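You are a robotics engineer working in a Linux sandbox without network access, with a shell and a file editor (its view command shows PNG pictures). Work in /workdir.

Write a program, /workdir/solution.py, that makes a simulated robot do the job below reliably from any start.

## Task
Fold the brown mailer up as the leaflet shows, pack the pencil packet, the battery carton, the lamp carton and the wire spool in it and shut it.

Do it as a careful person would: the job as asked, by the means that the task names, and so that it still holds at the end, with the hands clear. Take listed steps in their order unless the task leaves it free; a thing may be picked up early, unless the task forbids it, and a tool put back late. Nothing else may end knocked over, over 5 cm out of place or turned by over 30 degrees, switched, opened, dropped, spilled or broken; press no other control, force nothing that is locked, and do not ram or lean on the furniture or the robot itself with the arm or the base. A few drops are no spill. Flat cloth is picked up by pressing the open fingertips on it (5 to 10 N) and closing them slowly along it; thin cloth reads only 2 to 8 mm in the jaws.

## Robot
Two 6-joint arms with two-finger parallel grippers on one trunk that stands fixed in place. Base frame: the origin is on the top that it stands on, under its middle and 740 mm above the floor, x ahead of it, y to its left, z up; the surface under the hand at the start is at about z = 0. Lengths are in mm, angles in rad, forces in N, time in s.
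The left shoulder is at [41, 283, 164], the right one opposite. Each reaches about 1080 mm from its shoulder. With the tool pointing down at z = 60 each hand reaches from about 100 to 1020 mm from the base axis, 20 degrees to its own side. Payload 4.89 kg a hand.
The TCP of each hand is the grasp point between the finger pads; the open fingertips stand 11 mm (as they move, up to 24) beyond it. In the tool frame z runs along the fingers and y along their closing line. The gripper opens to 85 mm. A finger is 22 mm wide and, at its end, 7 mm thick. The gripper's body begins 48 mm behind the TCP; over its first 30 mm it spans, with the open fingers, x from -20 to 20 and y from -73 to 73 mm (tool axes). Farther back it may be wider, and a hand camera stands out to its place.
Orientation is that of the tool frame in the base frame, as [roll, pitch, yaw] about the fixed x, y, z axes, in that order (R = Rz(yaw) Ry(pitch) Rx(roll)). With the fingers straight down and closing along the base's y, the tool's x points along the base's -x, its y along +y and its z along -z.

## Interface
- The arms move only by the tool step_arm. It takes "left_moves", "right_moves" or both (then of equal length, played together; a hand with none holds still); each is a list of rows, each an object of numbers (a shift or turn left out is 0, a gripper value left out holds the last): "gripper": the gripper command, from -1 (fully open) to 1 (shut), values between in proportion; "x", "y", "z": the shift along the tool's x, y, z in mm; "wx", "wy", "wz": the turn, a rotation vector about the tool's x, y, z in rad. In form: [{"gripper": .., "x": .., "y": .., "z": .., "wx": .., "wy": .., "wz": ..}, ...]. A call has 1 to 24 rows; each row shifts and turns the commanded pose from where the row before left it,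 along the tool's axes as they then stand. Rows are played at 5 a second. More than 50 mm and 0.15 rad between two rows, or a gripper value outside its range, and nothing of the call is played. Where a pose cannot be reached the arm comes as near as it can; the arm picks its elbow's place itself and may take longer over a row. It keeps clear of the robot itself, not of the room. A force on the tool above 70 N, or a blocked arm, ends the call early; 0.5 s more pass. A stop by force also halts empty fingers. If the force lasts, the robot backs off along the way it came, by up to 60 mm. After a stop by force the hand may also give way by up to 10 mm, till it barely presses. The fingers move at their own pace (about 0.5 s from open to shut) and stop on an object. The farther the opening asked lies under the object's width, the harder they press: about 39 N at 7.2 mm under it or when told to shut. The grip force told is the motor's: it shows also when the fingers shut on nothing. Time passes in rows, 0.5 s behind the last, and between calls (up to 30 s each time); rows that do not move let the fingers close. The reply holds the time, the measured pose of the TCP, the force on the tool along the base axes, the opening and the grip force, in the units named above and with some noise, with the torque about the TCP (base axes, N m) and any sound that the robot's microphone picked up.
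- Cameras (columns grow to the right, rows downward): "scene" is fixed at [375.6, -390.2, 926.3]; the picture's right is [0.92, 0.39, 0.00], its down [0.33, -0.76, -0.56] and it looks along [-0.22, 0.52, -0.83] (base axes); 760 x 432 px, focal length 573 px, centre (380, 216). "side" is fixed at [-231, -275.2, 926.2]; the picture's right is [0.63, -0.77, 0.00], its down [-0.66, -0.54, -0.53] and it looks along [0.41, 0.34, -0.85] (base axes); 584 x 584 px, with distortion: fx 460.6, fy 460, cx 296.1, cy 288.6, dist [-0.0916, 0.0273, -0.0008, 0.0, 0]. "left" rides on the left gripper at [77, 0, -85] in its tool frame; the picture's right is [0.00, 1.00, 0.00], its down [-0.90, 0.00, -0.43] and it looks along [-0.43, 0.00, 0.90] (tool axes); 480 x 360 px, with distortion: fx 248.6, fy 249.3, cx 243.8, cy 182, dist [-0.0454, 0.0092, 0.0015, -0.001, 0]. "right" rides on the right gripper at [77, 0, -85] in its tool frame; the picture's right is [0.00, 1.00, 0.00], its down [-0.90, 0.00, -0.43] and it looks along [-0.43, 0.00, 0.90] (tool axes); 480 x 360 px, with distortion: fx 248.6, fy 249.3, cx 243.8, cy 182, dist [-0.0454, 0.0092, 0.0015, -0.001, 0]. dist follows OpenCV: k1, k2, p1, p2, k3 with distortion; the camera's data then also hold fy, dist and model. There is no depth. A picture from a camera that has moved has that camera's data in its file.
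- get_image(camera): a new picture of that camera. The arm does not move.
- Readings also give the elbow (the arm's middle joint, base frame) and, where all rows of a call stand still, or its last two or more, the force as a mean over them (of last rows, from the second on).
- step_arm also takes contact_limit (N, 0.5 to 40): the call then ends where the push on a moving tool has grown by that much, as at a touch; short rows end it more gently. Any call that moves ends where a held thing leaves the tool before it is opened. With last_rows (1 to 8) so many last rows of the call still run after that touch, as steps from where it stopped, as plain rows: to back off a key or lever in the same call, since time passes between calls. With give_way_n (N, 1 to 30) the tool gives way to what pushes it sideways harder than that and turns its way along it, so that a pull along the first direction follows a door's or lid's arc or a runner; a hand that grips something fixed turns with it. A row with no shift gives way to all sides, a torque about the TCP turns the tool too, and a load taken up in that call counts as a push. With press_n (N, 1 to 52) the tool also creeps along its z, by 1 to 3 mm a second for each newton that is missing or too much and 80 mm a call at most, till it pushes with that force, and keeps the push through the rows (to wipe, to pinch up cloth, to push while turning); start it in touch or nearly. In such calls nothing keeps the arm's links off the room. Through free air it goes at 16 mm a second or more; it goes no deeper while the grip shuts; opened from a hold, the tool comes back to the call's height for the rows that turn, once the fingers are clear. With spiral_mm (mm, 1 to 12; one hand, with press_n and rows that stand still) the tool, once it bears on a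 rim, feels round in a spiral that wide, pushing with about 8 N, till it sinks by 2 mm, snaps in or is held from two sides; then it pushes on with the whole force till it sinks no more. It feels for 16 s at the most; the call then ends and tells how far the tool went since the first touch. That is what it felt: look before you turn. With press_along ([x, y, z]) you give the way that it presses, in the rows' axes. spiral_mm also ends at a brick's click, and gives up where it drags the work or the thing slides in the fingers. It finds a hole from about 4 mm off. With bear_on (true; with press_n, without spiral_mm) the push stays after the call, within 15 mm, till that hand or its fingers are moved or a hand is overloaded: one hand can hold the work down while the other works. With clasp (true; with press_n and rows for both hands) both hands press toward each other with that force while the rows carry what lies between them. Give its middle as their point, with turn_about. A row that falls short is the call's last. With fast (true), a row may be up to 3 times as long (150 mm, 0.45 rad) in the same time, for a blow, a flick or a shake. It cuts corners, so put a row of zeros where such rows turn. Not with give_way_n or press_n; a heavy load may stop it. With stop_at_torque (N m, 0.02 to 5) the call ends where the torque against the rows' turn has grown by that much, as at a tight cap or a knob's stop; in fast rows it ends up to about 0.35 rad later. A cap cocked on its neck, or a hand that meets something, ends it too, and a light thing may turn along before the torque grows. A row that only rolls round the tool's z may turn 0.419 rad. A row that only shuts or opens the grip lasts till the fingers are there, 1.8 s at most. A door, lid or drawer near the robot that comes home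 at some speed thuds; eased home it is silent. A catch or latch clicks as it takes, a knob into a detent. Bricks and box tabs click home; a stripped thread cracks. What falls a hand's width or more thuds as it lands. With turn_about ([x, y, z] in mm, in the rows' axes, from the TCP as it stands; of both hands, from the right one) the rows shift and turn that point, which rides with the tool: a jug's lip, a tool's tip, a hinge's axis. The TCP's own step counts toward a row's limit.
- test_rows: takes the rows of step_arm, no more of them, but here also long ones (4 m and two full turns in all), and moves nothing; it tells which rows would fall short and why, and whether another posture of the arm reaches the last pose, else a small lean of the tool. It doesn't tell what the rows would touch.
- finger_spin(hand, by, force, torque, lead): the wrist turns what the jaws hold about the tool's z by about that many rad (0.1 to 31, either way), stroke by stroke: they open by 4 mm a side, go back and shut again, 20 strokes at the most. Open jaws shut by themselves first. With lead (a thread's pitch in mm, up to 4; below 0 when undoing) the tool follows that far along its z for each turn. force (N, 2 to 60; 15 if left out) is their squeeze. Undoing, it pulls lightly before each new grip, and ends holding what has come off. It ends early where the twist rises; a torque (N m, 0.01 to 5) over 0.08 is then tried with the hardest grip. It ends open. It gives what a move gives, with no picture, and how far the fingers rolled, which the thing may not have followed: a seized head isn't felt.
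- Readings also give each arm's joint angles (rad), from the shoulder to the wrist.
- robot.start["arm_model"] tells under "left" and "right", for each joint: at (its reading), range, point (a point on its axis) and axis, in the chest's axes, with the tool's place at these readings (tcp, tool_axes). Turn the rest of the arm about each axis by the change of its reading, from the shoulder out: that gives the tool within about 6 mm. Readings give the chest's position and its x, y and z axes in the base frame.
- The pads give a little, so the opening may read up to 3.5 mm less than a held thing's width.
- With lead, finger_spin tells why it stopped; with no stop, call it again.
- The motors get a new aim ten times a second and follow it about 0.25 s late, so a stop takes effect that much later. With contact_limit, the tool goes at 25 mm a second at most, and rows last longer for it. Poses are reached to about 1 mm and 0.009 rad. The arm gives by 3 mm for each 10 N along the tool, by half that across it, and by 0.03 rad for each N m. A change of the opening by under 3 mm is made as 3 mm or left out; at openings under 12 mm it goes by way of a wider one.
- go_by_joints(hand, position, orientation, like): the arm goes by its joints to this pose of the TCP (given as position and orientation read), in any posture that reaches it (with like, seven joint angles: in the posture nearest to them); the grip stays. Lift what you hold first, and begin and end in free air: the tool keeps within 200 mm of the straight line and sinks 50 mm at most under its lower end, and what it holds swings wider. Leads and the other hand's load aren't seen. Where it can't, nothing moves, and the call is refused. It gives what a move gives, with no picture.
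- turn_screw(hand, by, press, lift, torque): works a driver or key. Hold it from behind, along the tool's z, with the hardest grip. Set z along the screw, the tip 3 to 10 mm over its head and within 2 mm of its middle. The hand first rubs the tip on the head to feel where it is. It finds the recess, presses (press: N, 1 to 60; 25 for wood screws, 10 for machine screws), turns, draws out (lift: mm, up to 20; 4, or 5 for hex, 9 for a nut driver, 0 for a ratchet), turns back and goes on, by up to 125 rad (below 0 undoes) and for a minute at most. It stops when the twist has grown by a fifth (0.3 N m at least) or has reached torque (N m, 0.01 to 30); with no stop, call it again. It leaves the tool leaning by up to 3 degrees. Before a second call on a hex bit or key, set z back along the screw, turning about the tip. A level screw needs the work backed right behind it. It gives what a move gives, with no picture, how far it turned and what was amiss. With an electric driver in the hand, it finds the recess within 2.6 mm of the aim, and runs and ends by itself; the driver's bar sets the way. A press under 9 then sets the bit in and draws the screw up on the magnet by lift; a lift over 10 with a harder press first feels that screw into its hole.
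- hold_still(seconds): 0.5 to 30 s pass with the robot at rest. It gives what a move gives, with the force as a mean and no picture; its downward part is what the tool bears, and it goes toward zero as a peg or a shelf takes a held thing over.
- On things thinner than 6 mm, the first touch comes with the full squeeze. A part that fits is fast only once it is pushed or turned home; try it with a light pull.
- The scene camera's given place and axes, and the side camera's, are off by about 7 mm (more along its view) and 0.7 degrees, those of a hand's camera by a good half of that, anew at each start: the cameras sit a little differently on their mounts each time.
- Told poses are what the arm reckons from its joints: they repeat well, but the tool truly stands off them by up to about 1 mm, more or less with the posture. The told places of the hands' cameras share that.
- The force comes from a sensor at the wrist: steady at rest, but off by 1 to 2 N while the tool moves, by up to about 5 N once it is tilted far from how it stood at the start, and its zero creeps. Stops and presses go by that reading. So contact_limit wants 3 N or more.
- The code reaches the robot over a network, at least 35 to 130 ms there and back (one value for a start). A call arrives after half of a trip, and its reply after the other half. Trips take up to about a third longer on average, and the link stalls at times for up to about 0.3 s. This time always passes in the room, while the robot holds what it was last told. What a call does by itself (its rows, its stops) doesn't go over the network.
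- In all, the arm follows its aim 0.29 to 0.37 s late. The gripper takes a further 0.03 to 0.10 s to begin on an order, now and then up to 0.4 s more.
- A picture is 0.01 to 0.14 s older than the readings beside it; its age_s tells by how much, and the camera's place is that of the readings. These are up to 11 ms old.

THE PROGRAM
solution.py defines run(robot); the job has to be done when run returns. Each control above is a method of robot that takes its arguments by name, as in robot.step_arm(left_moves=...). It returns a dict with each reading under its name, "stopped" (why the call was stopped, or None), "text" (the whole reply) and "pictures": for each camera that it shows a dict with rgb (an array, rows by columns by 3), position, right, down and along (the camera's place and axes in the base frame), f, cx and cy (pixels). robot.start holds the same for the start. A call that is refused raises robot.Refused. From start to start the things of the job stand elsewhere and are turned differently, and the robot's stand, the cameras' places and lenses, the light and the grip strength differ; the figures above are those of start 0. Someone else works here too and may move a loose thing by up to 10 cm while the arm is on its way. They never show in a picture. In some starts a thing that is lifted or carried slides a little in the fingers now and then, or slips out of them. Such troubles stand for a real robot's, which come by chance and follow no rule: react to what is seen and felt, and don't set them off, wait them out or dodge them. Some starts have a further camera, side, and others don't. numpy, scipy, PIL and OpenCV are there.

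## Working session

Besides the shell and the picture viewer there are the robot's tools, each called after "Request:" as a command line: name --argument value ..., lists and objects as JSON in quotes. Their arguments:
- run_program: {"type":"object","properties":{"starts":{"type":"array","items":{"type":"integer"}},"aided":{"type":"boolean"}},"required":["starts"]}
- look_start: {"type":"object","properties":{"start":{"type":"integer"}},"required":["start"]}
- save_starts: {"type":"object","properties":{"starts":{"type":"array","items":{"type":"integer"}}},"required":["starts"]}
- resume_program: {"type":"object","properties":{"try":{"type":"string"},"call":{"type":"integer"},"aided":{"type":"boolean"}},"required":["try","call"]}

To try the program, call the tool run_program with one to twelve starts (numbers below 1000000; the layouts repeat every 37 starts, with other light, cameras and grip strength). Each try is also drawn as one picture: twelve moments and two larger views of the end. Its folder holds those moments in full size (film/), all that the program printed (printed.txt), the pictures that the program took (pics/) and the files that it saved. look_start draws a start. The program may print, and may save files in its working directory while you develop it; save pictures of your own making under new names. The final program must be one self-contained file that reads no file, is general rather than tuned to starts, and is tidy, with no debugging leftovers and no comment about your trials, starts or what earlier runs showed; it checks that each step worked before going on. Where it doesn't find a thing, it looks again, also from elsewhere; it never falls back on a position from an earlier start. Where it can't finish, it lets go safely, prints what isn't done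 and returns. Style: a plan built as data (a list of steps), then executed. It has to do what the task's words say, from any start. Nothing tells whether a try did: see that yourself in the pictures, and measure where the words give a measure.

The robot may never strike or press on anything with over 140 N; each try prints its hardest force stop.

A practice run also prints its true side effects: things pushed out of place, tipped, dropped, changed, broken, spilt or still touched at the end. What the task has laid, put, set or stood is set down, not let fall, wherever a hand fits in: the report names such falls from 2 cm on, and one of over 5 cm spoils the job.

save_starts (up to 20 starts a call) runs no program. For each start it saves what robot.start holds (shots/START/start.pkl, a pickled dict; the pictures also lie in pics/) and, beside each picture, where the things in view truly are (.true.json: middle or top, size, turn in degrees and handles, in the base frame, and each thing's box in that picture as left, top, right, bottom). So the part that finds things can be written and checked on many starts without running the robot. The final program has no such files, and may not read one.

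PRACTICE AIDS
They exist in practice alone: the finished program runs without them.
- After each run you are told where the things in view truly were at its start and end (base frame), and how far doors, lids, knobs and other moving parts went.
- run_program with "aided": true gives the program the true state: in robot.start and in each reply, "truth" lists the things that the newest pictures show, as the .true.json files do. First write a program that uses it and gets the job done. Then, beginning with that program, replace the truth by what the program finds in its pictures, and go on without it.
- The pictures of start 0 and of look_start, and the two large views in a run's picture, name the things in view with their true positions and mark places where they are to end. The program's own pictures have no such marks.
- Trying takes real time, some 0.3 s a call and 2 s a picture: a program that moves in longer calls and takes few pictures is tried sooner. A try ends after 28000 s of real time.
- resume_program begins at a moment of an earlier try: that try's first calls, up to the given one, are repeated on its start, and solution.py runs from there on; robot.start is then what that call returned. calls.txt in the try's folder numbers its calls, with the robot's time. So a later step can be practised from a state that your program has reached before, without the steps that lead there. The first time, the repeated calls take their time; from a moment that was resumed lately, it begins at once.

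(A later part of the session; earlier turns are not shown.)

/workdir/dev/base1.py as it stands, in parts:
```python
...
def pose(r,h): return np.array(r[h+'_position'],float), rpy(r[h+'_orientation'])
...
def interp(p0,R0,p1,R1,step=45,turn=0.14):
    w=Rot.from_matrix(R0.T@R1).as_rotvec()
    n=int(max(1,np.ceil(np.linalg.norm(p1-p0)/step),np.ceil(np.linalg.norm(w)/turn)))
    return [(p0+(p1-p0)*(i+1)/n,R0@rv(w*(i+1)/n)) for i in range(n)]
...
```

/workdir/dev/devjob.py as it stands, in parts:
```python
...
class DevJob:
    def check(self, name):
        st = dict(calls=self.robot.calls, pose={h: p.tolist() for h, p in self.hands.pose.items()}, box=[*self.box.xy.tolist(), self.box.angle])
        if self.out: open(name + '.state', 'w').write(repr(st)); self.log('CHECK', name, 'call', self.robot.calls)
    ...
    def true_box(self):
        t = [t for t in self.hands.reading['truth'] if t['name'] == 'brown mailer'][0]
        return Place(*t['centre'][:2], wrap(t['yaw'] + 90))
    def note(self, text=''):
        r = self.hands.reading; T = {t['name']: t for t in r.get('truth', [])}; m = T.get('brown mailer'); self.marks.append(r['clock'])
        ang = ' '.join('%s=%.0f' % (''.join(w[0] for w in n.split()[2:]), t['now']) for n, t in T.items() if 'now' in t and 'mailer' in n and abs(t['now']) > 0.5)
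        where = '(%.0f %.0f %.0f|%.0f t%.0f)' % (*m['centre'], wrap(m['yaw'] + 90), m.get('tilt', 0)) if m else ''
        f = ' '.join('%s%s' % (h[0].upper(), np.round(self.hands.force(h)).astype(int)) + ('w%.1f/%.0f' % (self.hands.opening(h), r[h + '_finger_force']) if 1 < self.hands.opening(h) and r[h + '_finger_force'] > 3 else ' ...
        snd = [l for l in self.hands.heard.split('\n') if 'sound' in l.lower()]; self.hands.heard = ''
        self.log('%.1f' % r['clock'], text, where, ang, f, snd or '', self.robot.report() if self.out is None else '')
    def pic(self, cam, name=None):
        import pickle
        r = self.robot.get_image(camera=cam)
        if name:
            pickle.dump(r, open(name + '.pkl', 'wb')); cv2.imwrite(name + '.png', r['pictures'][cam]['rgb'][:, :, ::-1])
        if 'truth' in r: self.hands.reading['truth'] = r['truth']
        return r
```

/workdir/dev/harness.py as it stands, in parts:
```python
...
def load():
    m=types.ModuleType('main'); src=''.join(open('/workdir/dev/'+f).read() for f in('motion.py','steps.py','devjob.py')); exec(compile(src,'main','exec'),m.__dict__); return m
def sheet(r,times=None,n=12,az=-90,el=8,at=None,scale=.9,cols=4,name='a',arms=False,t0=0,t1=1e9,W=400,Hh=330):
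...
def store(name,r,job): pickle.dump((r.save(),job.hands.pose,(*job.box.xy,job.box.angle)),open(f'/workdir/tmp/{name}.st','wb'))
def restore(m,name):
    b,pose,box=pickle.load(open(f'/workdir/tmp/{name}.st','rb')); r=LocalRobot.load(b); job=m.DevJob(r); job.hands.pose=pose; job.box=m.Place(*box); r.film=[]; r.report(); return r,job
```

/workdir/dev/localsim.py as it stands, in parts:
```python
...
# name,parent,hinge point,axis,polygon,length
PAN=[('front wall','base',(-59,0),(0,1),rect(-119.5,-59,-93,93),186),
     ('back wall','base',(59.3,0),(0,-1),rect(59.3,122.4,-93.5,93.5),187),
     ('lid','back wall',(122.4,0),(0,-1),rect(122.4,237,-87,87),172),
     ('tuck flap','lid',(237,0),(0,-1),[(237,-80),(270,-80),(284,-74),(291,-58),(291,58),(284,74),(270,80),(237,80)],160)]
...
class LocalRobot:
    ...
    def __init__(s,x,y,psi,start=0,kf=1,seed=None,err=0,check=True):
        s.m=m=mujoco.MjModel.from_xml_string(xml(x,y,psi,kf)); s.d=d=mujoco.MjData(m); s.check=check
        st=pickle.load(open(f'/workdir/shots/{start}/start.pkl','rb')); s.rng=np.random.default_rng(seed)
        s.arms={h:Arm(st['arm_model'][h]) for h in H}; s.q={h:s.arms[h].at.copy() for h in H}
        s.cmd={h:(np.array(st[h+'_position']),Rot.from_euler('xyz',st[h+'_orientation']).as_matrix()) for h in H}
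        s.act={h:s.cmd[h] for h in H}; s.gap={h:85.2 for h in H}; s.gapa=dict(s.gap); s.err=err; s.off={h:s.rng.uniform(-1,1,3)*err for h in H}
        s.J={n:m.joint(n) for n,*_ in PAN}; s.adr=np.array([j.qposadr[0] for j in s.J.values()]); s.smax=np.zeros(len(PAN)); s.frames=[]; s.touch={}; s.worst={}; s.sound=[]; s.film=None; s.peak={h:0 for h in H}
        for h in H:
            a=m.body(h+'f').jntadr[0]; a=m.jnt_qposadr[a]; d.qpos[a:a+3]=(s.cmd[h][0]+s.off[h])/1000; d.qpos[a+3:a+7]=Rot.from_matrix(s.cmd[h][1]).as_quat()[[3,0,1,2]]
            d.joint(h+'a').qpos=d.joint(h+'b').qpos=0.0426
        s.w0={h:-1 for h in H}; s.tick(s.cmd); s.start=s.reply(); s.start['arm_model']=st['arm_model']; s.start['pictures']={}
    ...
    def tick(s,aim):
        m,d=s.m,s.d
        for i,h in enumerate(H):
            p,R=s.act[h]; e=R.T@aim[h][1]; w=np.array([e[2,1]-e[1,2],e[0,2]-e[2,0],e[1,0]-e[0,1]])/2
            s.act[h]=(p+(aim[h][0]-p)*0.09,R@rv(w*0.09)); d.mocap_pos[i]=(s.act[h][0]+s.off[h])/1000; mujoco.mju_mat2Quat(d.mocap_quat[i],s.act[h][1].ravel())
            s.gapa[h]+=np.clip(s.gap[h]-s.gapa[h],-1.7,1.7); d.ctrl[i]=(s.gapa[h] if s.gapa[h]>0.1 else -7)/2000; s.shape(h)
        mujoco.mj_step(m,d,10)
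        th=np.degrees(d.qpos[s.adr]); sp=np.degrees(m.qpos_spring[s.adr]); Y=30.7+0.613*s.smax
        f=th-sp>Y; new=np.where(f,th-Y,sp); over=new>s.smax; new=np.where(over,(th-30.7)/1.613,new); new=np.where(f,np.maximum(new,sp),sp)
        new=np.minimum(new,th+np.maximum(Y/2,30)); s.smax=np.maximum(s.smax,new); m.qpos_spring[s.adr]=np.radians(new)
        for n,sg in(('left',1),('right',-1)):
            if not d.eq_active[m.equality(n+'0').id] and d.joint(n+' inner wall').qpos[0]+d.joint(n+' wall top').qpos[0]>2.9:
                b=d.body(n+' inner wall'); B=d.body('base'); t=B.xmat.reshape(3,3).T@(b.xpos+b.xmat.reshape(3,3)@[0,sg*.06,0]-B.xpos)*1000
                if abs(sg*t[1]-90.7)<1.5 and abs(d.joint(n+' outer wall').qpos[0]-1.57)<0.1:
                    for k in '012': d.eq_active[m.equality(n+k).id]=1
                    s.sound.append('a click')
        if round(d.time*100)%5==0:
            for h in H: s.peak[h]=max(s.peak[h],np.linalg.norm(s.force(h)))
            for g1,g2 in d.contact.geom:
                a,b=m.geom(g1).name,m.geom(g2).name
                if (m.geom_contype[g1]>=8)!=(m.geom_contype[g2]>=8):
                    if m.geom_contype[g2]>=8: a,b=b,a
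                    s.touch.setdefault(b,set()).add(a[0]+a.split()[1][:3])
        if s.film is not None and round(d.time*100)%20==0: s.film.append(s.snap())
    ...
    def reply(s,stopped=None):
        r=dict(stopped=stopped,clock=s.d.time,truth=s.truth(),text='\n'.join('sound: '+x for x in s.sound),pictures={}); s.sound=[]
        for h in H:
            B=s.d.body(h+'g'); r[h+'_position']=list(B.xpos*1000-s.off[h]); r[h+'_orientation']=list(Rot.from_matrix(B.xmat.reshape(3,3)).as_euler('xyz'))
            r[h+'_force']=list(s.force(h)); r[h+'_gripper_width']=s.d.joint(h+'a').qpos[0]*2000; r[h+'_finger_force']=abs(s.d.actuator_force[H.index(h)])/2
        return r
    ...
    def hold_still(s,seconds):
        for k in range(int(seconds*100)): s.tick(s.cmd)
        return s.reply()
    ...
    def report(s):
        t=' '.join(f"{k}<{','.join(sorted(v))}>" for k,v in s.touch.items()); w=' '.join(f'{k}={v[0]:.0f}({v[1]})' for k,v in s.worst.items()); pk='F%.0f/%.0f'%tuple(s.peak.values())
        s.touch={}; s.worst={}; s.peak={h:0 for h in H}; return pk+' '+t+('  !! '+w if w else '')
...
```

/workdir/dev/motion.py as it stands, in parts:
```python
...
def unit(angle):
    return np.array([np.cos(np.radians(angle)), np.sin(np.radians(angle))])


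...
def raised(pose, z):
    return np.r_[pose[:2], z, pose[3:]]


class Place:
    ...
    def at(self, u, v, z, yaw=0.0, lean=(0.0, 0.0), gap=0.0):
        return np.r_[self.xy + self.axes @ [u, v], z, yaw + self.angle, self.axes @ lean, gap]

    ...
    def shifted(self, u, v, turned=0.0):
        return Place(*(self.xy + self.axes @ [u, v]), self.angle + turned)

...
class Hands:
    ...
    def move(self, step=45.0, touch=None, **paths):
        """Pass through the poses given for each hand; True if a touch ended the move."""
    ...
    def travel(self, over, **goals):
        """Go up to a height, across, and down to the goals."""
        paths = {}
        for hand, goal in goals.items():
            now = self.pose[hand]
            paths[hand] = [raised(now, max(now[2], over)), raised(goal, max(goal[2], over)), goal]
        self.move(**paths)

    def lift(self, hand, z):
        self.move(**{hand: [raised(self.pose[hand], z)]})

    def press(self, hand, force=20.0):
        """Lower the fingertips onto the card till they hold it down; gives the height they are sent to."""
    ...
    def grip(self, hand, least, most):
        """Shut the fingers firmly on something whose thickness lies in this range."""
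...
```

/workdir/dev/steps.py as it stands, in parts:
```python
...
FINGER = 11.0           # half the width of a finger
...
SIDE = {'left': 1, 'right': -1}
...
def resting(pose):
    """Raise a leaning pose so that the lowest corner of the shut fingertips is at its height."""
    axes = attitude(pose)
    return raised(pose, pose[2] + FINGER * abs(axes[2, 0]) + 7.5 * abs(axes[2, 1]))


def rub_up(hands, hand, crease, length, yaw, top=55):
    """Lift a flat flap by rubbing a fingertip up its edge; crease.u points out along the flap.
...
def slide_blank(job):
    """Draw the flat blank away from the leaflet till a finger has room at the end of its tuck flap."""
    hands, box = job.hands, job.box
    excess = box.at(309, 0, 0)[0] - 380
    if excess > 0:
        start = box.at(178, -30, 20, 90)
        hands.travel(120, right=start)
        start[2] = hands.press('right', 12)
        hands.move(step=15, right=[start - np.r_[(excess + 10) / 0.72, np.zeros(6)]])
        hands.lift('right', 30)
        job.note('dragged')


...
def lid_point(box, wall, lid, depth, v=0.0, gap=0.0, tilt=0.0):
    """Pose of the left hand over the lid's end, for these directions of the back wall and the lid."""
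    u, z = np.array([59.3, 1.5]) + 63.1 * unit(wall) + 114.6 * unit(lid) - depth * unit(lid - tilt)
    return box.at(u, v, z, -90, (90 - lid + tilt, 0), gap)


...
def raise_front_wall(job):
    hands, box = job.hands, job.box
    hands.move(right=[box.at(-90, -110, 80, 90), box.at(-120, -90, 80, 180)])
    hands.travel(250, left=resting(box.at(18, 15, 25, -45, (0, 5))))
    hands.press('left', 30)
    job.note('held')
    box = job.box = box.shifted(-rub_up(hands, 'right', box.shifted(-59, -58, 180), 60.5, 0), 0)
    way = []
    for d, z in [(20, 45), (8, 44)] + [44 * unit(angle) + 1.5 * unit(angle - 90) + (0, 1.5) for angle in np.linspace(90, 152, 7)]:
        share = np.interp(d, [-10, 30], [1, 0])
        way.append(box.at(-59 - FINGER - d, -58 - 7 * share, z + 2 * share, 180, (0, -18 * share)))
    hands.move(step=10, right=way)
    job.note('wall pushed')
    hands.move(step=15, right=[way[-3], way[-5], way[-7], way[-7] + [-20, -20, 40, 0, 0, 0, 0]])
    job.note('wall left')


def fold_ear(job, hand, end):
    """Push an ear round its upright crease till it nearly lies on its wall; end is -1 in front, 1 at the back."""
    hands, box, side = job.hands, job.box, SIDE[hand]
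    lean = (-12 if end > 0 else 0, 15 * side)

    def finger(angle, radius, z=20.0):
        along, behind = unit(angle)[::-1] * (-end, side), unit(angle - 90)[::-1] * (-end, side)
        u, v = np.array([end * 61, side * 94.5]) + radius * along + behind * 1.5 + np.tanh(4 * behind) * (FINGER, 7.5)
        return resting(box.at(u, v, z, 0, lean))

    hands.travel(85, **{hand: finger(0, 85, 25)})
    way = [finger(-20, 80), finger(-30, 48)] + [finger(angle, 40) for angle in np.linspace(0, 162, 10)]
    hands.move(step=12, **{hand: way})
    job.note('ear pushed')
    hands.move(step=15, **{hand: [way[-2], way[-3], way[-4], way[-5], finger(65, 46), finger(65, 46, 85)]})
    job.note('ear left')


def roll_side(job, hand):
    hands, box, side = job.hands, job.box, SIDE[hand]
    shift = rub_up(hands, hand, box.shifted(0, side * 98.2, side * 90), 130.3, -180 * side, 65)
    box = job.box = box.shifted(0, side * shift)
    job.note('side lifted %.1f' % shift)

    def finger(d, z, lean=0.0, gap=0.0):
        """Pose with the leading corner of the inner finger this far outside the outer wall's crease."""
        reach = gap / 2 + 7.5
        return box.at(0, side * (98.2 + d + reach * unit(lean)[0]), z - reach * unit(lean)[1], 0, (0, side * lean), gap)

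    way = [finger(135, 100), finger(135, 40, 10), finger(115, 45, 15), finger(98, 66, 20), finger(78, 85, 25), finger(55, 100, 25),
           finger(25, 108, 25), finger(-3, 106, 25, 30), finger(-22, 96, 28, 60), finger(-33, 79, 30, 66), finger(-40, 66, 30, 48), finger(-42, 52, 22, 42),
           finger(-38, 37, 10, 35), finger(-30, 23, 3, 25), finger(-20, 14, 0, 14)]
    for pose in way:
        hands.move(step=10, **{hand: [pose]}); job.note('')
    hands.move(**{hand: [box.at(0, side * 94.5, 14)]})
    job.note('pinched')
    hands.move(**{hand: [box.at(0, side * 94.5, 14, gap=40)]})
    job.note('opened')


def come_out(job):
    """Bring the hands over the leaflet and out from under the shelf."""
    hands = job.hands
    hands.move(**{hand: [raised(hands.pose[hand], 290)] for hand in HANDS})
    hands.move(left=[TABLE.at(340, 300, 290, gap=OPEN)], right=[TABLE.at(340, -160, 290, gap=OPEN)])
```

```bash
cd /workdir/dev
python - <<'E'
s=open('steps.py').read()
a=s.index('def roll_side'); b=s.index('def come_out')
s=s[:a]+'''ROLL = [(85, 66, 0, 8), (65, 80, 0, 15), (42, 92, 0, 20), (15, 100, 10, 20), (-10, 99, 40, 20), (-28, 88, 62, 20), (-36, 74, 66, 20), (-37, 62, 56, 20),
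        (-36, 52, 42, 16), (-33, 42, 35, 10), (-26, 33, 27, 5), (-17, 27, 19, 0), (-9, 25, 11, 0)]


def roll_side(job, hand):
    hands, box, side = job.hands, job.box, SIDE[hand]
    shift = rub_up(hands, hand, box.shifted(0, side * 168.5, side * 90), 60, -180 * side) - 2.5
    box = job.box = box.shifted(0, side * shift)
    job.note('side lifted %.1f' % shift)

    def finger(d, z, gap, lean):
        """Pose with the pad edge of the inner finger this far outside the outer wall's crease."""
        yaw = -side * np.interp(d, [40, 100], [0, 90])
        back = np.interp(d, [-30, 0], [0, 11])
        return box.at(0, side * (98.2 + d + back + gap / 2 * unit(lean)[0]), z - gap / 2 * unit(lean)[1], yaw, (0, side * lean), gap)

    for point in ROLL:
        hands.move(step=10, **{hand: [finger(*point)]}); job.note(str(point))
    hands.move(**{hand: [box.at(0, side * 94.5, 25, gap=40)]})
    job.note('opened')


'''+s[b:]
open('steps.py','w').write(s)
E
cat > t3.py <<'E'
from harness import *
m=load(); r,job=restore(m,'front'); 
def setj(n,th,s):
    i=list(r.J).index(n); r.d.qpos[r.adr[i]]=np.radians(th); r.m.qpos_spring[r.adr[i]]=np.radians(s); r.smax[i]=max(s,r.smax[i])
setj('lid',-17,-8); setj('tuck flap',2,10); setj('back wall',64,70); setj('front wall',64,68)
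setj('right front ear',78,73); setj('right back ear',76,73); r.hold_still(.5); job.hands.reading=r.reply(); job.box=job.true_box().shifted(0,2.5); job.hands.pressing={'left'}; r.report()
try: m.roll_side(job,'right')
except m.Trouble as e: print('TROUBLE',e); job.note()
sheet(r,job.marks[3:18],az=168,el=5,scale=.9,at=[0,-110,80],W=260,Hh=210,cols=5)
E
python t3.py | sed 's/ tf=[-0-9]*//; s/ l=[-0-9]*//'
```

```text
113.7 bite -1.5 shift 2.5 (243 198 1|-10 t0) fw=64 bw=64 lfe=-7 lbe=-10 rfe=78 rbe=76 L[ 1  0 26] R[-1 -7  0]  F26/7 base<lpad> table<rpad> right inner wall<rpad>
115.6 rubbed (243 199 1|-10 t0) fw=64 bw=64 lfe=-7 lbe=-10 rfe=78 rbe=76 row=25 rwt=-13 riw=-16 L[ 1  5 26] R[-1 -2  0]  F26/17 table<rpad> base<lpad> right inner wall<rpad>
117.5 rubbed (243 199 1|-10 t0) fw=64 bw=64 lfe=-7 lbe=-10 rfe=78 rbe=76 row=53 rwt=-27 riw=-31 L[ 1  4 26] R[ 0 -2  0]  F26/2 base<lpad> right inner wall<rpad>
117.5 side lifted -0.0 (243 199 1|-10 t0) fw=64 bw=64 lfe=-7 lbe=-10 rfe=78 rbe=76 row=53 rwt=-27 riw=-31 L[ 1  4 26] R[ 0 -2  0]  F0/0 
119.2 (85, 66, 0, 8) (243 199 1|-10 t0) fw=64 bw=64 lfe=-7 lbe=-10 rfe=81 rbe=81 row=73 rwt=-24 riw=-42 L[ 1  3 26] R[-1 -1  0]  F26/2 base<lpad> right inner wall<rpad>
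121.3 (65, 80, 0, 15) (243 199 1|-10 t0) fw=64 bw=64 lfe=-7 lbe=-10 rfe=82 rbe=83 row=58 rwt=8 riw=-7 L[ 1  2 26] R[0 0 0]  F26/2 base<lpad> right inner wall<rbrk,rpad>
123.4 (42, 92, 0, 20) (243 199 1|-10 t0) fw=64 bw=64 lfe=-7 lbe=-10 rfe=82 rbe=83 row=63 rwt=14 riw=-1 L[ 0  1 26] R[0 0 0]  F26/0 base<lpad> right inner wall<rbrk>
124.7 (15, 100, 10, 20) (243 199 1|-10 t0) fw=64 bw=64 lfe=-7 lbe=-10 rfe=82 rbe=83 row=76 rwt=17 L[ 0  1 26] R[0 0 0]  F26/1 base<lpad> right inner wall<rbrk>
125.8 (-10, 99, 40, 20) (243 199 1|-10 t0) fw=64 bw=64 lfe=-7 lbe=-10 rfe=85 rbe=86 row=82 rwt=29 riw=11 L[ 0  1 26] R[0 0 1]  F26/1 base<lpad> right inner wall<rbrk>
127.1 (-28, 88, 62, 20) (243 199 1|-10 t0) fw=64 bw=64 lfe=-7 lbe=-10 rfe=87 rbe=87 row=85 rwt=48 riw=18 L[ 0  1 26] R[0 0 1]  F26/1 base<lpad> right inner wall<rbrk,rpad>
128.2 (-36, 74, 66, 20) (243 199 1|-10 t0) fw=64 bw=63 lfe=-7 lbe=-10 rfe=87 rbe=90 row=86 rwt=50 riw=39 L[ 0  1 26] R[ 0 -1  1]  F26/1 base<lpad> right inner wall<rpad>
129.3 (-37, 62, 56, 20) (243 199 1|-10 t0) fw=64 bw=64 lfe=-7 lbe=-10 rfe=88 rbe=93 row=88 rwt=43 riw=63 L[ 0  1 26] R[0 0 2]  F26/2 base<lpad> right inner wall<rpad>
130.2 (-36, 52, 42, 16) (243 199 1|-10 t0) fw=64 bw=63 lfe=-7 lbe=-10 rfe=89 rbe=92 row=89 rwt=33 riw=87 L[ 0  0 26] R[0 0 4]  F26/4 base<lpad> right inner wall<rpad>
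131.3 (-33, 42, 35, 10) (243 199 1|-10 t0) fw=64 bw=64 lfe=-7 lbe=-10 rfe=93 rbe=94 row=91 rwt=23 riw=104 L[ 0  0 26] R[ 0  2 21]w36.0/5  F26/21 base<lpad> right outer wall<rpad> right inner wall<rpad>  !! arms=24(knuck-knuck)
132.2 (-26, 33, 27, 5) (243 199 1|-10 t0) fw=64 bw=63 lfe=-7 lbe=-10 rfe=89 rbe=89 row=89 rwt=23 riw=114 L[ 0  0 26] R[ 2  8 37]w31.2/23  F26/38 base<lpad> right outer wall<rpad> right inner wall<rpad>  !! arms=15(knuck-knuck)
133.1 (-17, 27, 19, 0) (243 197 1|-10 t0) fw=64 bw=63 lfe=-7 lbe=-10 rfe=89 rbe=89 row=89 rwt=25 riw=120 L[-1 -8 26] R[ 7 37 44]w27.8/39  F27/59 base<lpad> right outer wall<rpad> right inner wall<rpad>  !! arms=10(knuck-knuck)
134.0 (-9, 25, 11, 0) (242 193 1|-10 t0) fw=64 bw=63 lfe=-7 lbe=-10 low=1 rfe=89 rbe=89 row=89 rwt=27 riw=122 L[ -4 -18  26] R[ 9 47 45]w25.8/39  F32/67 base<lpad> right outer wall<rpad> right inner wall<rpad>  !! arms=15(knuck-knuck)
134.9 opened (242 193 1|-10 t0) fw=64 bw=63 lfe=-7 lbe=-10 low=1 rfe=89 rbe=89 row=89 rwt=25 riw=113 L[ -3 -15  26] R[ 2 10 47]w41.0/5  F32/65 base<lpad> right outer wall<rpad> right inner wall<rpad>  !! arms=7(knuck-knuck)
```

View /workdir/tmp/a.png

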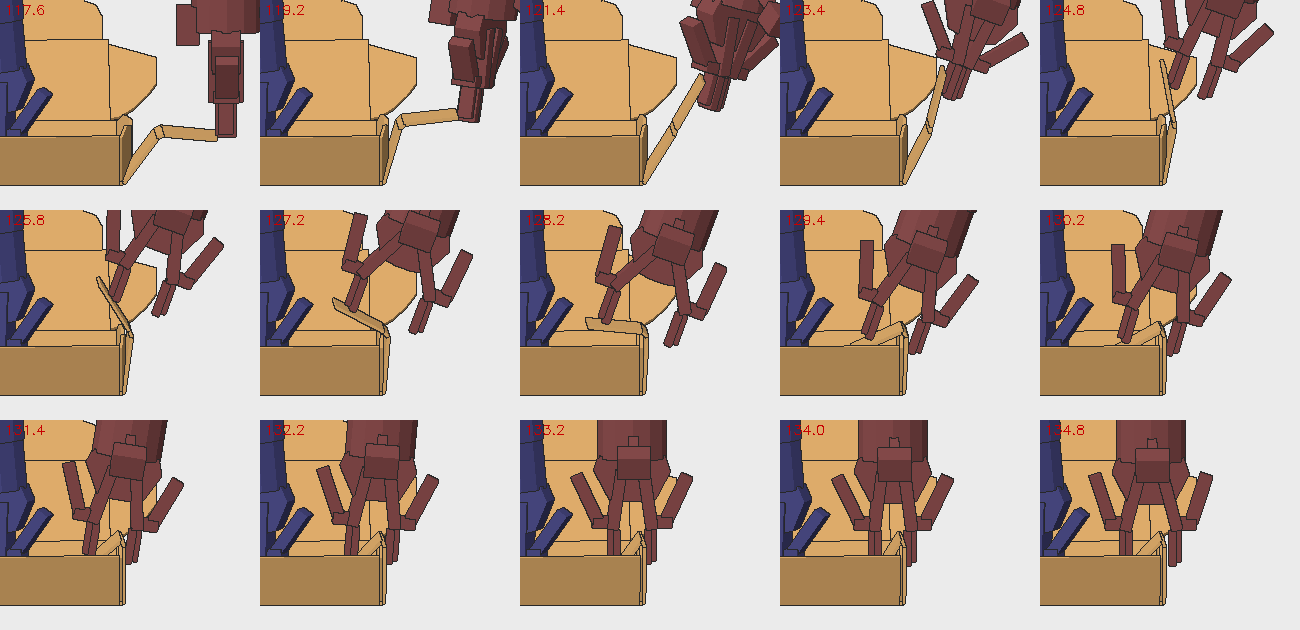

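```bash
cd /workdir/dev; ./mk 034 ears <<'E'
job.pic('side'); job.box=job.true_box(); hands.pressing={'left'}
roll_side(job,'right')
hands.lift('right',150)
job.pic('right','a'); job.pic('side','b'); job.note()
E
```

```text
(no output)
```

Request:
resume_program --try "034_start2" --call 73 --aided true

```text
start 2: the program ran to its end; ended at 190 s after 22 calls; force stops 0; side effects: kit box is still touched; kit box right side is still touched; kit box right inner is still touched; picture: runs/035_start2/film.png
truly, at the start (base frame, mm): brown mailer middle [158.0, 210.0, 2.0], turned -99.0 degrees; pencil packet middle [211.0, -168.0, 13.0], turned -87.0 degrees; brown mailer inside top [162.0, 209.0, 3.0], turned -99.0 degrees; battery carton middle [149.0, -156.0, 14.0], turned -95.0 degrees; lamp carton middle [86.0, -178.0, 13.0], turned -84.0 degrees; wire spool middle [21.0, -159.0, 14.0], turned -90.0 degrees; mailer leaflet middle [551.0, 135.0, 133.0], turned -109.0 degrees; brown mailer tuck flap middle [420.0, 169.0, 2.0], turned to -0.0 degrees (shut 90.0, open 0.0); brown mailer lid middle [335.0, 182.0, 2.0], turned to -0.0 degrees (shut 90.0, open 0.0); brown mailer left lid wing middle [353.0, 291.0, 2.0], turned to 0.0 degrees (shut 90.0, open 0.0); brown mailer right lid wing middle [319.0, 73.0, 2.0], turned to 0.0 degrees (shut 90.0, open 0.0); calculator middle [620.0, -475.0, 10.0], turned -102.0 degrees; brown mailer back wall middle [248.0, 196.0, 2.0], turned to -0.0 degrees (shut 90.0, open 0.0); brown mailer left back ear middle [265.0, 316.0, 2.0], turned to 0.0 degrees (shut 90.0, open 0.0); brown mailer right back ear middle [227.0, 76.0, 2.0], turned to 0.0 degrees (shut 90.0, open 0.0); orange t-shirt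 middle [359.0, -441.0, 39.0], its own corners (two of the hem, then the upper outer ends) [[419.0, -417.0, 5.0], [368.0, -464.0, 5.0], [251.0, -430.0, 5.0], [334.0, -402.0, 5.0]], the middle of its top edge [343.0, -419.0, 80.0], 17% lying open
truly, at the end (base frame, mm): brown mailer middle [250.0, 196.0, 2.0], turned -102.0 degrees; pencil packet middle [211.0, -168.0, 13.0], turned -87.0 degrees; brown mailer inside top [254.0, 195.0, 3.0], turned -102.0 degrees; battery carton middle [149.0, -156.0, 14.0], turned -95.0 degrees; lamp carton middle [86.0, -178.0, 13.0], turned -84.0 degrees; wire spool middle [21.0, -159.0, 14.0], turned -90.0 degrees; brown mailer right wall top middle [232.0, 108.0, 68.0], turned to -2.4 degrees (shut 90.0, open 0.0); brown mailer right inner wall middle [238.0, 137.0, 61.0], turned to 103.9 degrees (shut 90.0, open 0.0); brown mailer right outer wall middle [231.0, 104.0, 33.0], turned to 97.5 degrees (shut 90.0, open 0.0); brown mailer back wall middle [318.0, 182.0, 31.0], turned to 69.8 degrees (shut 90.0, open 0.0); brown mailer right back ear middle [283.0, 109.0, 37.0], turned to 126.8 degrees (shut 90.0, open 0.0); brown mailer right front ear middle [185.0, 129.0, 37.0], turned to 127.8 degrees (shut 90.0, open 0.0); brown mailer front wall middle [182.0, 210.0, 31.0], turned to 70.5 degrees (shut 90.0, open 0.0); brown mailer left outer wall middle [276.0, 324.0, 2.0], turned to 0.0 degrees (shut 90.0, open 0.0); brown mailer left back ear middle [344.0, 300.0, 29.0], turned to -5.2 degrees (shut 90.0, open 0.0); brown mailer right lid wing middle [342.0, 65.0, 106.0], turned to -1.4 degrees (shut 90.0, open 0.0)
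truly, parts that move: brown mailer tuck flap turns from 90 (shut) to 0 (open) degrees: -0 at the start, -0 to 11.9 on the way, 11.9 at the end; brown mailer lid turns from 90 (shut) to 0 (open) degrees: -0 at the start, -17.1 to -0 on the way, -17.1 at the end; brown mailer left lid wing turns from 90 (shut) to 0 (open) degrees: 0 at the start, 0 to 0.4 on the way, 0.4 at the end; brown mailer right lid wing turns from 90 (shut) to 0 (open) degrees: 0 at the start, -1.5 to 0.4 on the way, -1.4 at the end; brown mailer back wall turns from 90 (shut) to 0 (open) degrees: -0 at the start, -0 to 73.9 on the way, 69.8 at the end; brown mailer left back ear turns from 90 (shut) to 0 (open) degrees: 0 at the start, -5.3 to 0 on the way, -5.2 at the end; brown mailer right back ear turns from 90 (shut) to 0 (open) degrees: 0 at the start, -5.3 to 149 on the way, 126.8 at the end; brown mailer right outer wall turns from 90 (shut) to 0 (open) degrees: 0.1 at the start, -0.1 to 97.5 on the way, 97.5 at the end
```

```bash
cd /workdir/dev; ./L | cut -c1-220
```

```text
168.6 bite 1.5 shift 0.1 (250 196 2|-12 t0) bw=64 fw=64 lbe=-5 rbe=76 l=-17 rfe=78 L[ 1  0 28] R[-1 -6  4]  
170.6 rubbed (250 196 2|-12 t0) riw=10 bw=64 rwt=10 fw=64 lbe=-5 rbe=76 l=-17 rfe=78 L[ 1  0 28] R[ -2 -10   2]  
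172.6 rubbed (250 196 2|-12 t0) riw=46 bw=64 rwt=8 fw=64 lbe=-5 rbe=76 rfe=78 l=-17 L[ 1  1 28] R[-2 -9  9]  
172.6 side lifted -2.4 (250 196 2|-12 t0) riw=46 bw=64 rwt=8 fw=64 lbe=-5 rbe=76 rfe=78 l=-17 L[ 1  1 28] R[-2 -9  9]  
174.4 (85, 66, 0, 8) (250 196 2|-12 t0) riw=52 bw=64 rwt=12 fw=64 row=12 lbe=-5 rfe=78 rbe=76 l=-17 L[ 0  1 28] R[ 0 -3  0]  
176.6 (65, 80, 0, 15) (250 196 2|-12 t0) riw=55 bw=64 rwt=13 fw=64 row=23 rfe=78 rbe=76 lbe=-5 l=-17 L[ 1  1 28] R[ 0 -2 -1]  
178.8 (42, 92, 0, 20) (250 196 2|-12 t0) riw=60 bw=64 rwt=12 fw=64 row=31 rfe=78 rbe=76 lbe=-5 l=-17 L[ 1  1 28] R[ 0 -2  0]  
180.9 (15, 100, 10, 20) (250 196 2|-12 t0) riw=63 bw=64 rwt=12 fw=64 row=46 rfe=78 rbe=76 lbe=-5 rlw=-2 L[ 0  1 28] R[ 1 -2  1]  
182.1 (-10, 99, 40, 20) (250 196 2|-12 t0) riw=68 rwt=11 bw=64 row=60 rfe=78 rbe=76 fw=64 lbe=-5 rlw=-2 L[ 1  1 28] R[ 0 -3  1]  
183.4 (-28, 88, 62, 20) (250 196 2|-12 t0) riw=77 rwt=12 bw=64 row=72 rfe=80 rbe=80 fw=64 lbe=-5 rlw=-2 L[ 1  1 28] R[ 1 -2  1]  
184.6 (-36, 74, 66, 20) (250 196 2|-12 t0) riw=89 rwt=12 row=75 bw=64 rfe=82 rbe=82 fw=64 lbe=-5 rlw=-2 L[ 1  1 28] R[ 0 -2  1]  
185.8 (-37, 62, 56, 20) (250 196 2|-12 t0) riw=96 rwt=10 row=79 bw=64 rfe=90 rbe=90 fw=64 lbe=-5 rlw=-1 L[ 1  1 28] R[-1  1  9]w56.7/5  
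187.5 (-36, 52, 42, 16) (250 196 2|-12 t0) riw=104 row=90 bw=66 rbe=109 rfe=110 fw=66 lbe=-5 rlw=-1 L[ 1  1 28] R[-1  4 18]w45.9/18  
189.4 (-33, 42, 35, 10) (250 196 2|-12 t0) rwt=-4 riw=106 row=97 bw=69 rbe=125 rfe=126 fw=70 lbe=-5 rlw=-1 L[ 1  0 28] R[ 1 12 28]w42.0/40  
TROUBLE the right hand fell short of its pose []
190.4 trouble (250 196 2|-12 t0) rwt=-2 riw=104 row=98 bw=70 rbe=127 rfe=128 fw=70 lbe=-5 rlw=-1 L[ 1  0 28] R[ 1 23 41]w41.7/38  
```

```bash
cd /workdir/dev; ./mk 034 ears <<'E'
job.pic('side'); job.box=box=job.true_box(); hands.pressing={'left'}
crease=box.shifted(0,-168.5,-90)
shift=rub_up(hands,'right',crease,60,180)
def finger(d,z): return crease.at(FINGER+d+shift,0,z,180)
pts=[(25,47),(12,44),(0,42),(-12,40),(-22,37),(-30,32),(-37,27),(-42,22),(-45,17),(-46,13),(-46,20),(-42,30),(-30,42),(-10,50),(15,55),(35,55)]
for p in pts:
    hands.move(step=8,right=[finger(*p)]); job.note(str(p))
job.pic('right','a'); job.note()
E
```

```text
(no output)
```

Request:
resume_program --try "034_start2" --call 73 --aided true

```text
start 2: the program ran to its end; ended at 192 s after 28 calls; force stops 0; side effects: kit box is still touched; picture: runs/036_start2/film.png
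truly, at the start (base frame, mm): brown mailer middle [158.0, 210.0, 2.0], turned -99.0 degrees; pencil packet middle [211.0, -168.0, 13.0], turned -87.0 degrees; brown mailer inside top [162.0, 209.0, 3.0], turned -99.0 degrees; battery carton middle [149.0, -156.0, 14.0], turned -95.0 degrees; lamp carton middle [86.0, -178.0, 13.0], turned -84.0 degrees; wire spool middle [21.0, -159.0, 14.0], turned -90.0 degrees; mailer leaflet middle [551.0, 135.0, 133.0], turned -109.0 degrees; brown mailer tuck flap middle [420.0, 169.0, 2.0], turned to -0.0 degrees (shut 90.0, open 0.0); brown mailer lid middle [335.0, 182.0, 2.0], turned to -0.0 degrees (shut 90.0, open 0.0); brown mailer left lid wing middle [353.0, 291.0, 2.0], turned to 0.0 degrees (shut 90.0, open 0.0); brown mailer right lid wing middle [319.0, 73.0, 2.0], turned to 0.0 degrees (shut 90.0, open 0.0); calculator middle [620.0, -475.0, 10.0], turned -102.0 degrees; brown mailer back wall middle [248.0, 196.0, 2.0], turned to -0.0 degrees (shut 90.0, open 0.0); brown mailer left back ear middle [265.0, 316.0, 2.0], turned to 0.0 degrees (shut 90.0, open 0.0); brown mailer right back ear middle [227.0, 76.0, 2.0], turned to 0.0 degrees (shut 90.0, open 0.0); orange t-shirt middle [359.0, -441.0, 39.0], its own corners (two of the hem, then the upper outer ends) [[419.0, -417.0, 5.0], [368.0, -464.0, 5.0], [251.0, -430.0, 5.0], [334.0, -402.0, 5.0]], the middle of its top edge [343.0, -419.0, 80.0], 17% lying open
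truly, at the end (base frame, mm): brown mailer middle [250.0, 196.0, 2.0], turned -102.0 degrees; pencil packet middle [211.0, -168.0, 13.0], turned -87.0 degrees; brown mailer inside top [254.0, 196.0, 3.0], turned -102.0 degrees; battery carton middle [149.0, -156.0, 14.0], turned -95.0 degrees; lamp carton middle [86.0, -178.0, 13.0], turned -84.0 degrees; wire spool middle [21.0, -159.0, 14.0], turned -90.0 degrees; brown mailer back wall middle [321.0, 182.0, 30.0], turned to 63.8 degrees (shut 90.0, open 0.0); brown mailer right inner wall middle [216.0, 31.0, 33.0], turned to 86.2 degrees (shut 90.0, open 0.0); brown mailer right wall top middle [217.0, 35.0, 2.0], turned to 1.4 degrees (shut 90.0, open 0.0); brown mailer front wall middle [179.0, 211.0, 30.0], turned to 64.2 degrees (shut 90.0, open 0.0); brown mailer right outer wall middle [224.0, 69.0, 2.0], turned to 0.1 degrees (shut 90.0, open 0.0); brown mailer left outer wall middle [276.0, 324.0, 2.0], turned to 0.0 degrees (shut 90.0, open 0.0); brown mailer left back ear middle [347.0, 300.0, 28.0], turned to -5.2 degrees (shut 90.0, open 0.0); brown mailer right back ear middle [278.0, 87.0, 40.0], turned to 75.9 degrees (shut 90.0, open 0.0); brown mailer right front ear middle [182.0, 108.0, 40.0], turned to 77.6 degrees (shut 90.0, open 0.0); brown mailer lid middle [373.0, 171.0, 100.0], turned to -17.1 degrees (shut 90.0, open 0.0)
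truly, parts that move: brown mailer tuck flap turns from 90 (shut) to 0 (open) degrees: -0 at the start, -0 to -0 on the way, -0 at the end; brown mailer lid turns from 90 (shut) to 0 (open) degrees: -0 at the start, -17.1 to -0 on the way, -17.1 at the end; brown mailer left lid wing turns from 90 (shut) to 0 (open) degrees: 0 at the start, 0 to 0 on the way, 0 at the end; brown mailer right lid wing turns from 90 (shut) to 0 (open) degrees: 0 at the start, -1.5 to 0 on the way, -1.5 at the end; brown mailer back wall turns from 90 (shut) to 0 (open) degrees: -0 at the start, -0 to 63.8 on the way, 63.8 at the end; brown mailer left back ear turns from 90 (shut) to 0 (open) degrees: 0 at the start, -5.3 to 0 on the way, -5.2 at the end; brown mailer right back ear turns from 90 (shut) to 0 (open) degrees: 0 at the start, 0 to 76 on the way, 75.9 at the end; brown mailer front wall turns from 90 (shut) to 0 (open) degrees: 64.2 at the start, 64.2 to 64.2 on the way, 64.2 at the end
```

```bash
cd /workdir/dev; ./L | sed -E 's/ (bw|fw|lbe|l|rfe|rbe|rlw|lfe|tf)=[-0-9]*//g; s/L\[[^]]*\]//' | cut -c1-220
```

```text
168.6 bite 1.5 shift -0.1 (250 196 2|-12 t0)  R[ 0 -6  4]  
170.6 rubbed (250 196 2|-12 t0) riw=11 rwt=10  R[ -2 -12   3]  
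172.6 rubbed (250 196 2|-12 t0) riw=46 rwt=8  R[-3 -9  9]  
173.8 (25, 47) (250 196 2|-12 t0) riw=55 rwt=9 row=1  R[ 0  0 -2]  
175.0 (12, 44) (250 196 2|-12 t0) riw=62 rwt=11 row=5  R[ 0 -2  0]  
176.2 (0, 42) (250 196 2|-12 t0) riw=70 rwt=12 row=7  R[ 0 -2  0]  
177.4 (-12, 40) (250 196 2|-12 t0) riw=93 rwt=12 row=7  R[ 0 -3  0]  
178.6 (-22, 37) (250 196 2|-12 t0) riw=112 rwt=12 row=8  R[ 0 -3  0]  
179.8 (-30, 32) (250 197 2|-12 t0) riw=128 rwt=10 row=4  R[ 0 -2  0]  
180.9 (-37, 27) (250 197 2|-12 t0) riw=139 row=2 rwt=10  R[ 0 -2  1]  
181.9 (-42, 22) (250 197 2|-12 t0) riw=148 rwt=9  R[ 0 -1  1]  
182.9 (-45, 17) (250 197 2|-12 t0) riw=155 rwt=9  R[ 0 -1  1]  
183.9 (-46, 13) (250 197 2|-12 t0) riw=155 rwt=14  R[ 0 -1  3]  
184.9 (-46, 20) (250 197 2|-12 t0) riw=153 rwt=8  R[0 0 0]  
186.1 (-42, 30) (250 197 2|-12 t0) riw=142 rwt=6  R[ 0 -1  0]  
187.5 (-30, 42) (250 197 2|-12 t0) riw=124 rwt=5  R[ 0 -1  0]  
188.9 (-10, 50) (250 197 2|-12 t0) riw=100 rwt=3  R[ 0  0 -1]  
190.4 (15, 55) (250 197 2|-12 t0) riw=86 rwt=1  R[1 0 0]  
191.8 (35, 55) (250 196 2|-12 t0) riw=86 rwt=1  R[1 0 0]  
191.8  (250 196 2|-12 t0) riw=86 rwt=1  R[1 0 0]  
```

```bash
cd /workdir/dev
python - <<'E'
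s=open('localsim.py').read()
s=s.replace("s.smax=np.zeros(len(PAN));","s.smax=np.zeros(len(PAN)); s.k=np.array([j.stiffness[0] for j in s.J.values()]); s.broken=np.zeros(len(PAN),bool);")
s=s.replace("        f=th-sp>Y;","        s.broken|=abs(th)>14.5; m.jnt_stiffness[[j.id for j in s.J.values()]]=s.k*np.where(s.broken,1,5.8)\n        f=th-sp>Y;")
open('localsim.py','w').write(s)
s=open('steps.py').read()
s=s.replace("np.linspace(90, 152, 7)]","np.linspace(90, 166, 8)]")
s=s.replace("""    hands.move(step=15, right=[way[-3], way[-5], way[-7], way[-7] + [-20, -20, 40, 0, 0, 0, 0]])""","""    hands.move(step=12, right=way[-2:1:-1])
    hands.move(step=3, right=[way[1], way[0]])
    hands.move(right=[way[0] + [-10, -20, 40, 0, 0, 0, 0]])""")
s=s.replace("def finger(angle, radius, z=20.0)","def finger(angle, radius, z=12.0)").replace("np.linspace(0, 162, 10)","np.linspace(0, 172, 10)")
s=s.replace("""    hands.move(step=15, **{hand: [way[-2], way[-3], way[-4], way[-5], finger(65, 46), finger(65, 46, 85)]})""","""    hands.move(step=12, **{hand: [finger(angle, 40) for angle in (150, 130, 110)]})
    hands.move(step=3, **{hand: [finger(95, 40), finger(75, 42)]})
    hands.move(step=15, **{hand: [finger(65, 46), finger(65, 46, 85)]})""")
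s=s.replace("def come_out(job):",'''def hold_back_wall(job):
    """Take the back wall by its flat left ear, stand it upright and bear on the card beside it."""
    hands, box = job.hands, job.box
    hands.travel(85, right=resting(box.at(-10, -55, 25, 0, (0, -20))))
    hands.press('right', 15)

    def ear(u, v, z, gap):
        return resting(box.at(u, v, z, -90, (0, 25), gap))

    hands.move(left=[raised(hands.pose['left'], 85), ear(20, 120, 85, 0), ear(40, 185, 85, 20), ear(65, 185, 15, 50)])
    hands.move(step=10, left=[ear(65, 130, 8, 50), ear(62, 130, 8, 30), ear(59.3, 130, 8, 10)])
    hands.grip('left', 1.5, 6)
    job.note('ear gripped')
    hands.press('left', 25)
    job.note('ear held')
    hands.move(step=20, right=[resting(box.at(-10, -55, 85, 0, (0, -20)))])


def square_front_wall(job):
    hands, box = job.hands, job.box

    def finger(angle, z=50):
        return box.at(-59 - FINGER - 1.5 - z / np.tan(np.radians(angle)), -55, z, 90)

    hands.travel(85, right=finger(52))
    hands.move(step=8, right=[finger(94)])
    job.note('square')
    hands.move(step=2.5, right=[finger(70)])
    job.note('left')


def come_out(job):''')
open('steps.py','w').write(s)
E
cat t1.py; cat > t2.py <<'E'
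from harness import *
m=load(); r,job=restore(m,'back'); job.box=job.true_box()
r.k=np.array([0.38*p[5]/1000 for p in PAN])[[ [p[0] for p in PAN].index(n) for n in r.J]]; r.broken=np.array([n in('back wall','lid','tuck flap') for n in r.J])
try:
    m.raise_front_wall(job); store('front',r,job); job.box=job.true_box(); m.fold_ear(job,'right',-1); m.fold_ear(job,'right',1); store('ears',r,job); m.hold_back_wall(job); m.square_front_wall(job); store('held',r,job); m.roll_side(job,'right')
except m.Trouble as e: print('TROUBLE',e); job.note()
sheet(r,job.marks[-15:],az=168,el=5,scale=.75,at=[0,-90,90],W=260,Hh=210,cols=5)
E
python t2.py | sed -E 's/ (tf|lfe|lbe)=[-0-9]*//g' | cut -c1-250
```

```text
from harness import *
m=load(); r=LocalRobot(75,200,-12); job=m.DevJob(r); job.box=job.true_box(); r.film=[]
job.hands.travel(340,left=m.TABLE.at(330,250,200),right=m.TABLE.at(200,50,200)); r.report()
job.verbose=20*len(sys.argv[1:])
try: m.lift_flap(job); m.stand_lid(job); m.raise_back_wall(job)
except m.Trouble as e: print('TROUBLE',e)
store('back',r,job)
82.2 held (240 199 1|-12 t0) bw=84 l=-50 rbe=-69 L[ 0  1 29] R[0 0 0]  F34/0 base<lpad>
90.4 bite 1.5 shift -0.2 (240 198 1|-12 t0) bw=84 l=-51 rbe=-69 L[ 1  0 29] R[-9  1  1]  F29/10 base<lpad> table<rpad> front wall<rpad>  !! arms=14(shoulder-rear)
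92.3 rubbed (241 198 1|-12 t0) fw=25 bw=84 l=-51 rbe=-69 L[ 3  0 29] R[-11   0   4]  F29/13 base<lpad> front wall<rpad> table<rpad>  !! arms=20(knuck-cam)
94.2 rubbed (241 198 1|-12 t0) fw=57 bw=84 l=-51 rbe=-69 L[ 2  0 29] R[-2  1  2]  F29/13 base<lpad> front wall<rpad>  !! arms=24(w2-w3)
97.3 wall pushed (243 197 1|-11 t0) fw=149 bw=84 l=-51 rfe=-68 rbe=-69 L[ 9 -4 29] R[-8  4 40]  F31/69 base<lpad> front wall<rpad> right front ear<rcpl>  !! arms=7(knuck-knuck)
102.8 wall left (243 197 1|-11 t0) fw=85 bw=84 l=-51 rfe=-51 rbe=-68 L[ 3 -1 29] R[0 0 0]  F31/41 base<lpad> front wall<rpad> right front ear<rcpl>  !! arms=13(knuck-knuck)
116.8 ear pushed (242 197 1|-11 t0) fw=85 bw=84 l=-51 rfe=-52 rbe=-68 L[ 0  0 29] R[0 0 0]  F30/1 base<lpad> right front ear<rbrk> front wall<rlnk>  !! pole=3(r:cam) arms=3(knuck-knuck)
123.5 ear left (242 197 1|-11 t0) fw=85 bw=84 l=-51 rfe=-52 rbe=-68 L[ 0  0 29] R[0 0 0]  F29/0 base<lpad>  !! arms=3(knuck-knuck)
132.2 ear pushed (245 198 1|-8 t0) fw=85 bw=84 l=-58 rfe=-51 rbe=-68 rlw=-1 L[ 3  3 29] R[0 0 0]  F30/7 base<lpad> right lid wing<rcpl>  !! arms=-1(rear-knuck)
138.9 ear left (245 198 1|-8 t0) fw=85 bw=84 l=-58 rfe=-51 rbe=-68 rlw=-1 L[ 1  1 29] R[0 0 0]  F29/0 base<lpad>  !! arms=6(rear-knuck)
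TROUBLE the left fingers shut to -3 mm
154.2  (245 198 1|-8 t0) fw=85 bw=84 l=-58 rfe=-51 rbe=-67 rlw=-1 L[0 0 0] R[ 0  1 17]  F29/17 base<lpad,rpad>  !! arms=-5(knuck-knuck)
```

```bash
cd /workdir/dev; sed -i 's/resting(box.at(18, 15, 25, -45, (0, 5)))/resting(box.at(12, 25, 25, -90, (0, 5)))/' steps.py; ./mk 024 back <<'E'
job.pic('side'); job.box=job.true_box()
raise_front_wall(job); job.check('front')
job.box=job.true_box()
fold_ear(job,'right',-1); fold_ear(job,'right',1); job.check('ears')
job.pic('right','a'); job.pic('side','b'); job.note()
E
```

```text
(no output)
```

Request:
resume_program --try "024_start2" --call 47 --aided true

```text
start 2: the program ran to its end; ended at 120 s after 14 calls; force stops 0; side effects: kit box is still touched; picture: runs/037_start2/film.png
truly, at the start (base frame, mm): brown mailer middle [158.0, 210.0, 2.0], turned -99.0 degrees; pencil packet middle [211.0, -168.0, 13.0], turned -87.0 degrees; brown mailer inside top [162.0, 209.0, 3.0], turned -99.0 degrees; battery carton middle [149.0, -156.0, 14.0], turned -95.0 degrees; lamp carton middle [86.0, -178.0, 13.0], turned -84.0 degrees; wire spool middle [21.0, -159.0, 14.0], turned -90.0 degrees; mailer leaflet middle [551.0, 135.0, 133.0], turned -109.0 degrees; brown mailer tuck flap middle [420.0, 169.0, 2.0], turned to -0.0 degrees (shut 90.0, open 0.0); brown mailer lid middle [335.0, 182.0, 2.0], turned to -0.0 degrees (shut 90.0, open 0.0); brown mailer left lid wing middle [353.0, 291.0, 2.0], turned to 0.0 degrees (shut 90.0, open 0.0); brown mailer right lid wing middle [319.0, 73.0, 2.0], turned to 0.0 degrees (shut 90.0, open 0.0); calculator middle [620.0, -475.0, 10.0], turned -102.0 degrees; brown mailer back wall middle [248.0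, 196.0, 2.0], turned to -0.0 degrees (shut 90.0, open 0.0); brown mailer left back ear middle [265.0, 316.0, 2.0], turned to 0.0 degrees (shut 90.0, open 0.0); brown mailer right back ear middle [227.0, 76.0, 2.0], turned to 0.0 degrees (shut 90.0, open 0.0); orange t-shirt middle [359.0, -441.0, 39.0], its own corners (two of the hem, then the upper outer ends) [[419.0, -417.0, 5.0], [368.0, -464.0, 5.0], [251.0, -430.0, 5.0], [334.0, -402.0, 5.0]], the middle of its top edge [343.0, -419.0, 80.0], 17% lying open
truly, at the end (base frame, mm): brown mailer middle [250.0, 196.0, 2.0], turned -102.0 degrees; pencil packet middle [211.0, -168.0, 13.0], turned -87.0 degrees; brown mailer inside top [254.0, 196.0, 3.0], turned -102.0 degrees; battery carton middle [149.0, -156.0, 14.0], turned -95.0 degrees; lamp carton middle [86.0, -178.0, 13.0], turned -84.0 degrees; wire spool middle [21.0, -159.0, 14.0], turned -90.0 degrees; brown mailer back wall middle [318.0, 182.0, 31.0], turned to 69.6 degrees (shut 90.0, open 0.0); brown mailer front wall middle [161.0, 214.0, 2.0], turned to 0.0 degrees (shut 90.0, open 0.0); brown mailer right front ear middle [138.0, 96.0, 2.0], turned to 0.2 degrees (shut 90.0, open 0.0); brown mailer left outer wall middle [276.0, 324.0, 2.0], turned to 0.1 degrees (shut 90.0, open 0.0); brown mailer left back ear middle [344.0, 301.0, 29.0], turned to -5.3 degrees (shut 90.0, open 0.0); brown mailer lid middle [363.0, 173.0, 106.0], turned to -17.1 degrees (shut 90.0, open 0.0); brown mailer left front ear middle [187.0, 333.0, 2.0], turned to 0.1 degrees (shut 90.0, open 0.0); brown mailer left wall top middle [283.0, 358.0, 2.0], turned to 0.0 degrees (shut 90.0, open 0.0); brown mailer right outer wall middle [224.0, 69.0, 2.0], turned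 to 0.1 degrees (shut 90.0, open 0.0); brown mailer left lid wing middle [386.0, 281.0, 107.0], turned to 0.4 degrees (shut 90.0, open 0.0)
truly, parts that move: brown mailer tuck flap turns from 90 (shut) to 0 (open) degrees: -0 at the start, -0 to 11.9 on the way, 11.9 at the end; brown mailer lid turns from 90 (shut) to 0 (open) degrees: -0 at the start, -17.1 to -0 on the way, -17.1 at the end; brown mailer left lid wing turns from 90 (shut) to 0 (open) degrees: 0 at the start, 0 to 0.4 on the way, 0.4 at the end; brown mailer right lid wing turns from 90 (shut) to 0 (open) degrees: 0 at the start, 0 to 0.4 on the way, 0.4 at the end; brown mailer back wall turns from 90 (shut) to 0 (open) degrees: -0 at the start, -0 to 70.3 on the way, 69.6 at the end; brown mailer left back ear turns from 90 (shut) to 0 (open) degrees: 0 at the start, -5.3 to 0 on the way, -5.3 at the end; brown mailer right back ear turns from 90 (shut) to 0 (open) degrees: 0 at the start, -5.3 to 0 on the way, -5.3 at the end; brown mailer right outer wall turns from 90 (shut) to 0 (open) degrees: 0.1 at the start, 0.1 to 0.1 on the way, 0.1 at the end
```

```bash
cd /workdir/dev; ./L | cut -c1-220
```

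```text
110.0 held (249 197 2|-12 t0) bw=70 lbe=-5 l=-17 rbe=-5 L[-2  1 28] R[ 1 -1  0]  
118.0 bite 0.0 shift 2.4 (249 197 2|-12 t0) bw=70 lbe=-5 l=-17 L[-2  1 28] R[-8  2  3]  
120.0 rubbed (250 196 2|-12 t0) bw=70 lbe=-5 l=-17 L[ 2 -1 26] R[0 0 0]  
TROUBLE the flap slipped off the finger []
120.0 trouble (250 196 2|-12 t0) bw=70 lbe=-5 l=-17 L[ 2 -1 26] R[0 0 0]  
```

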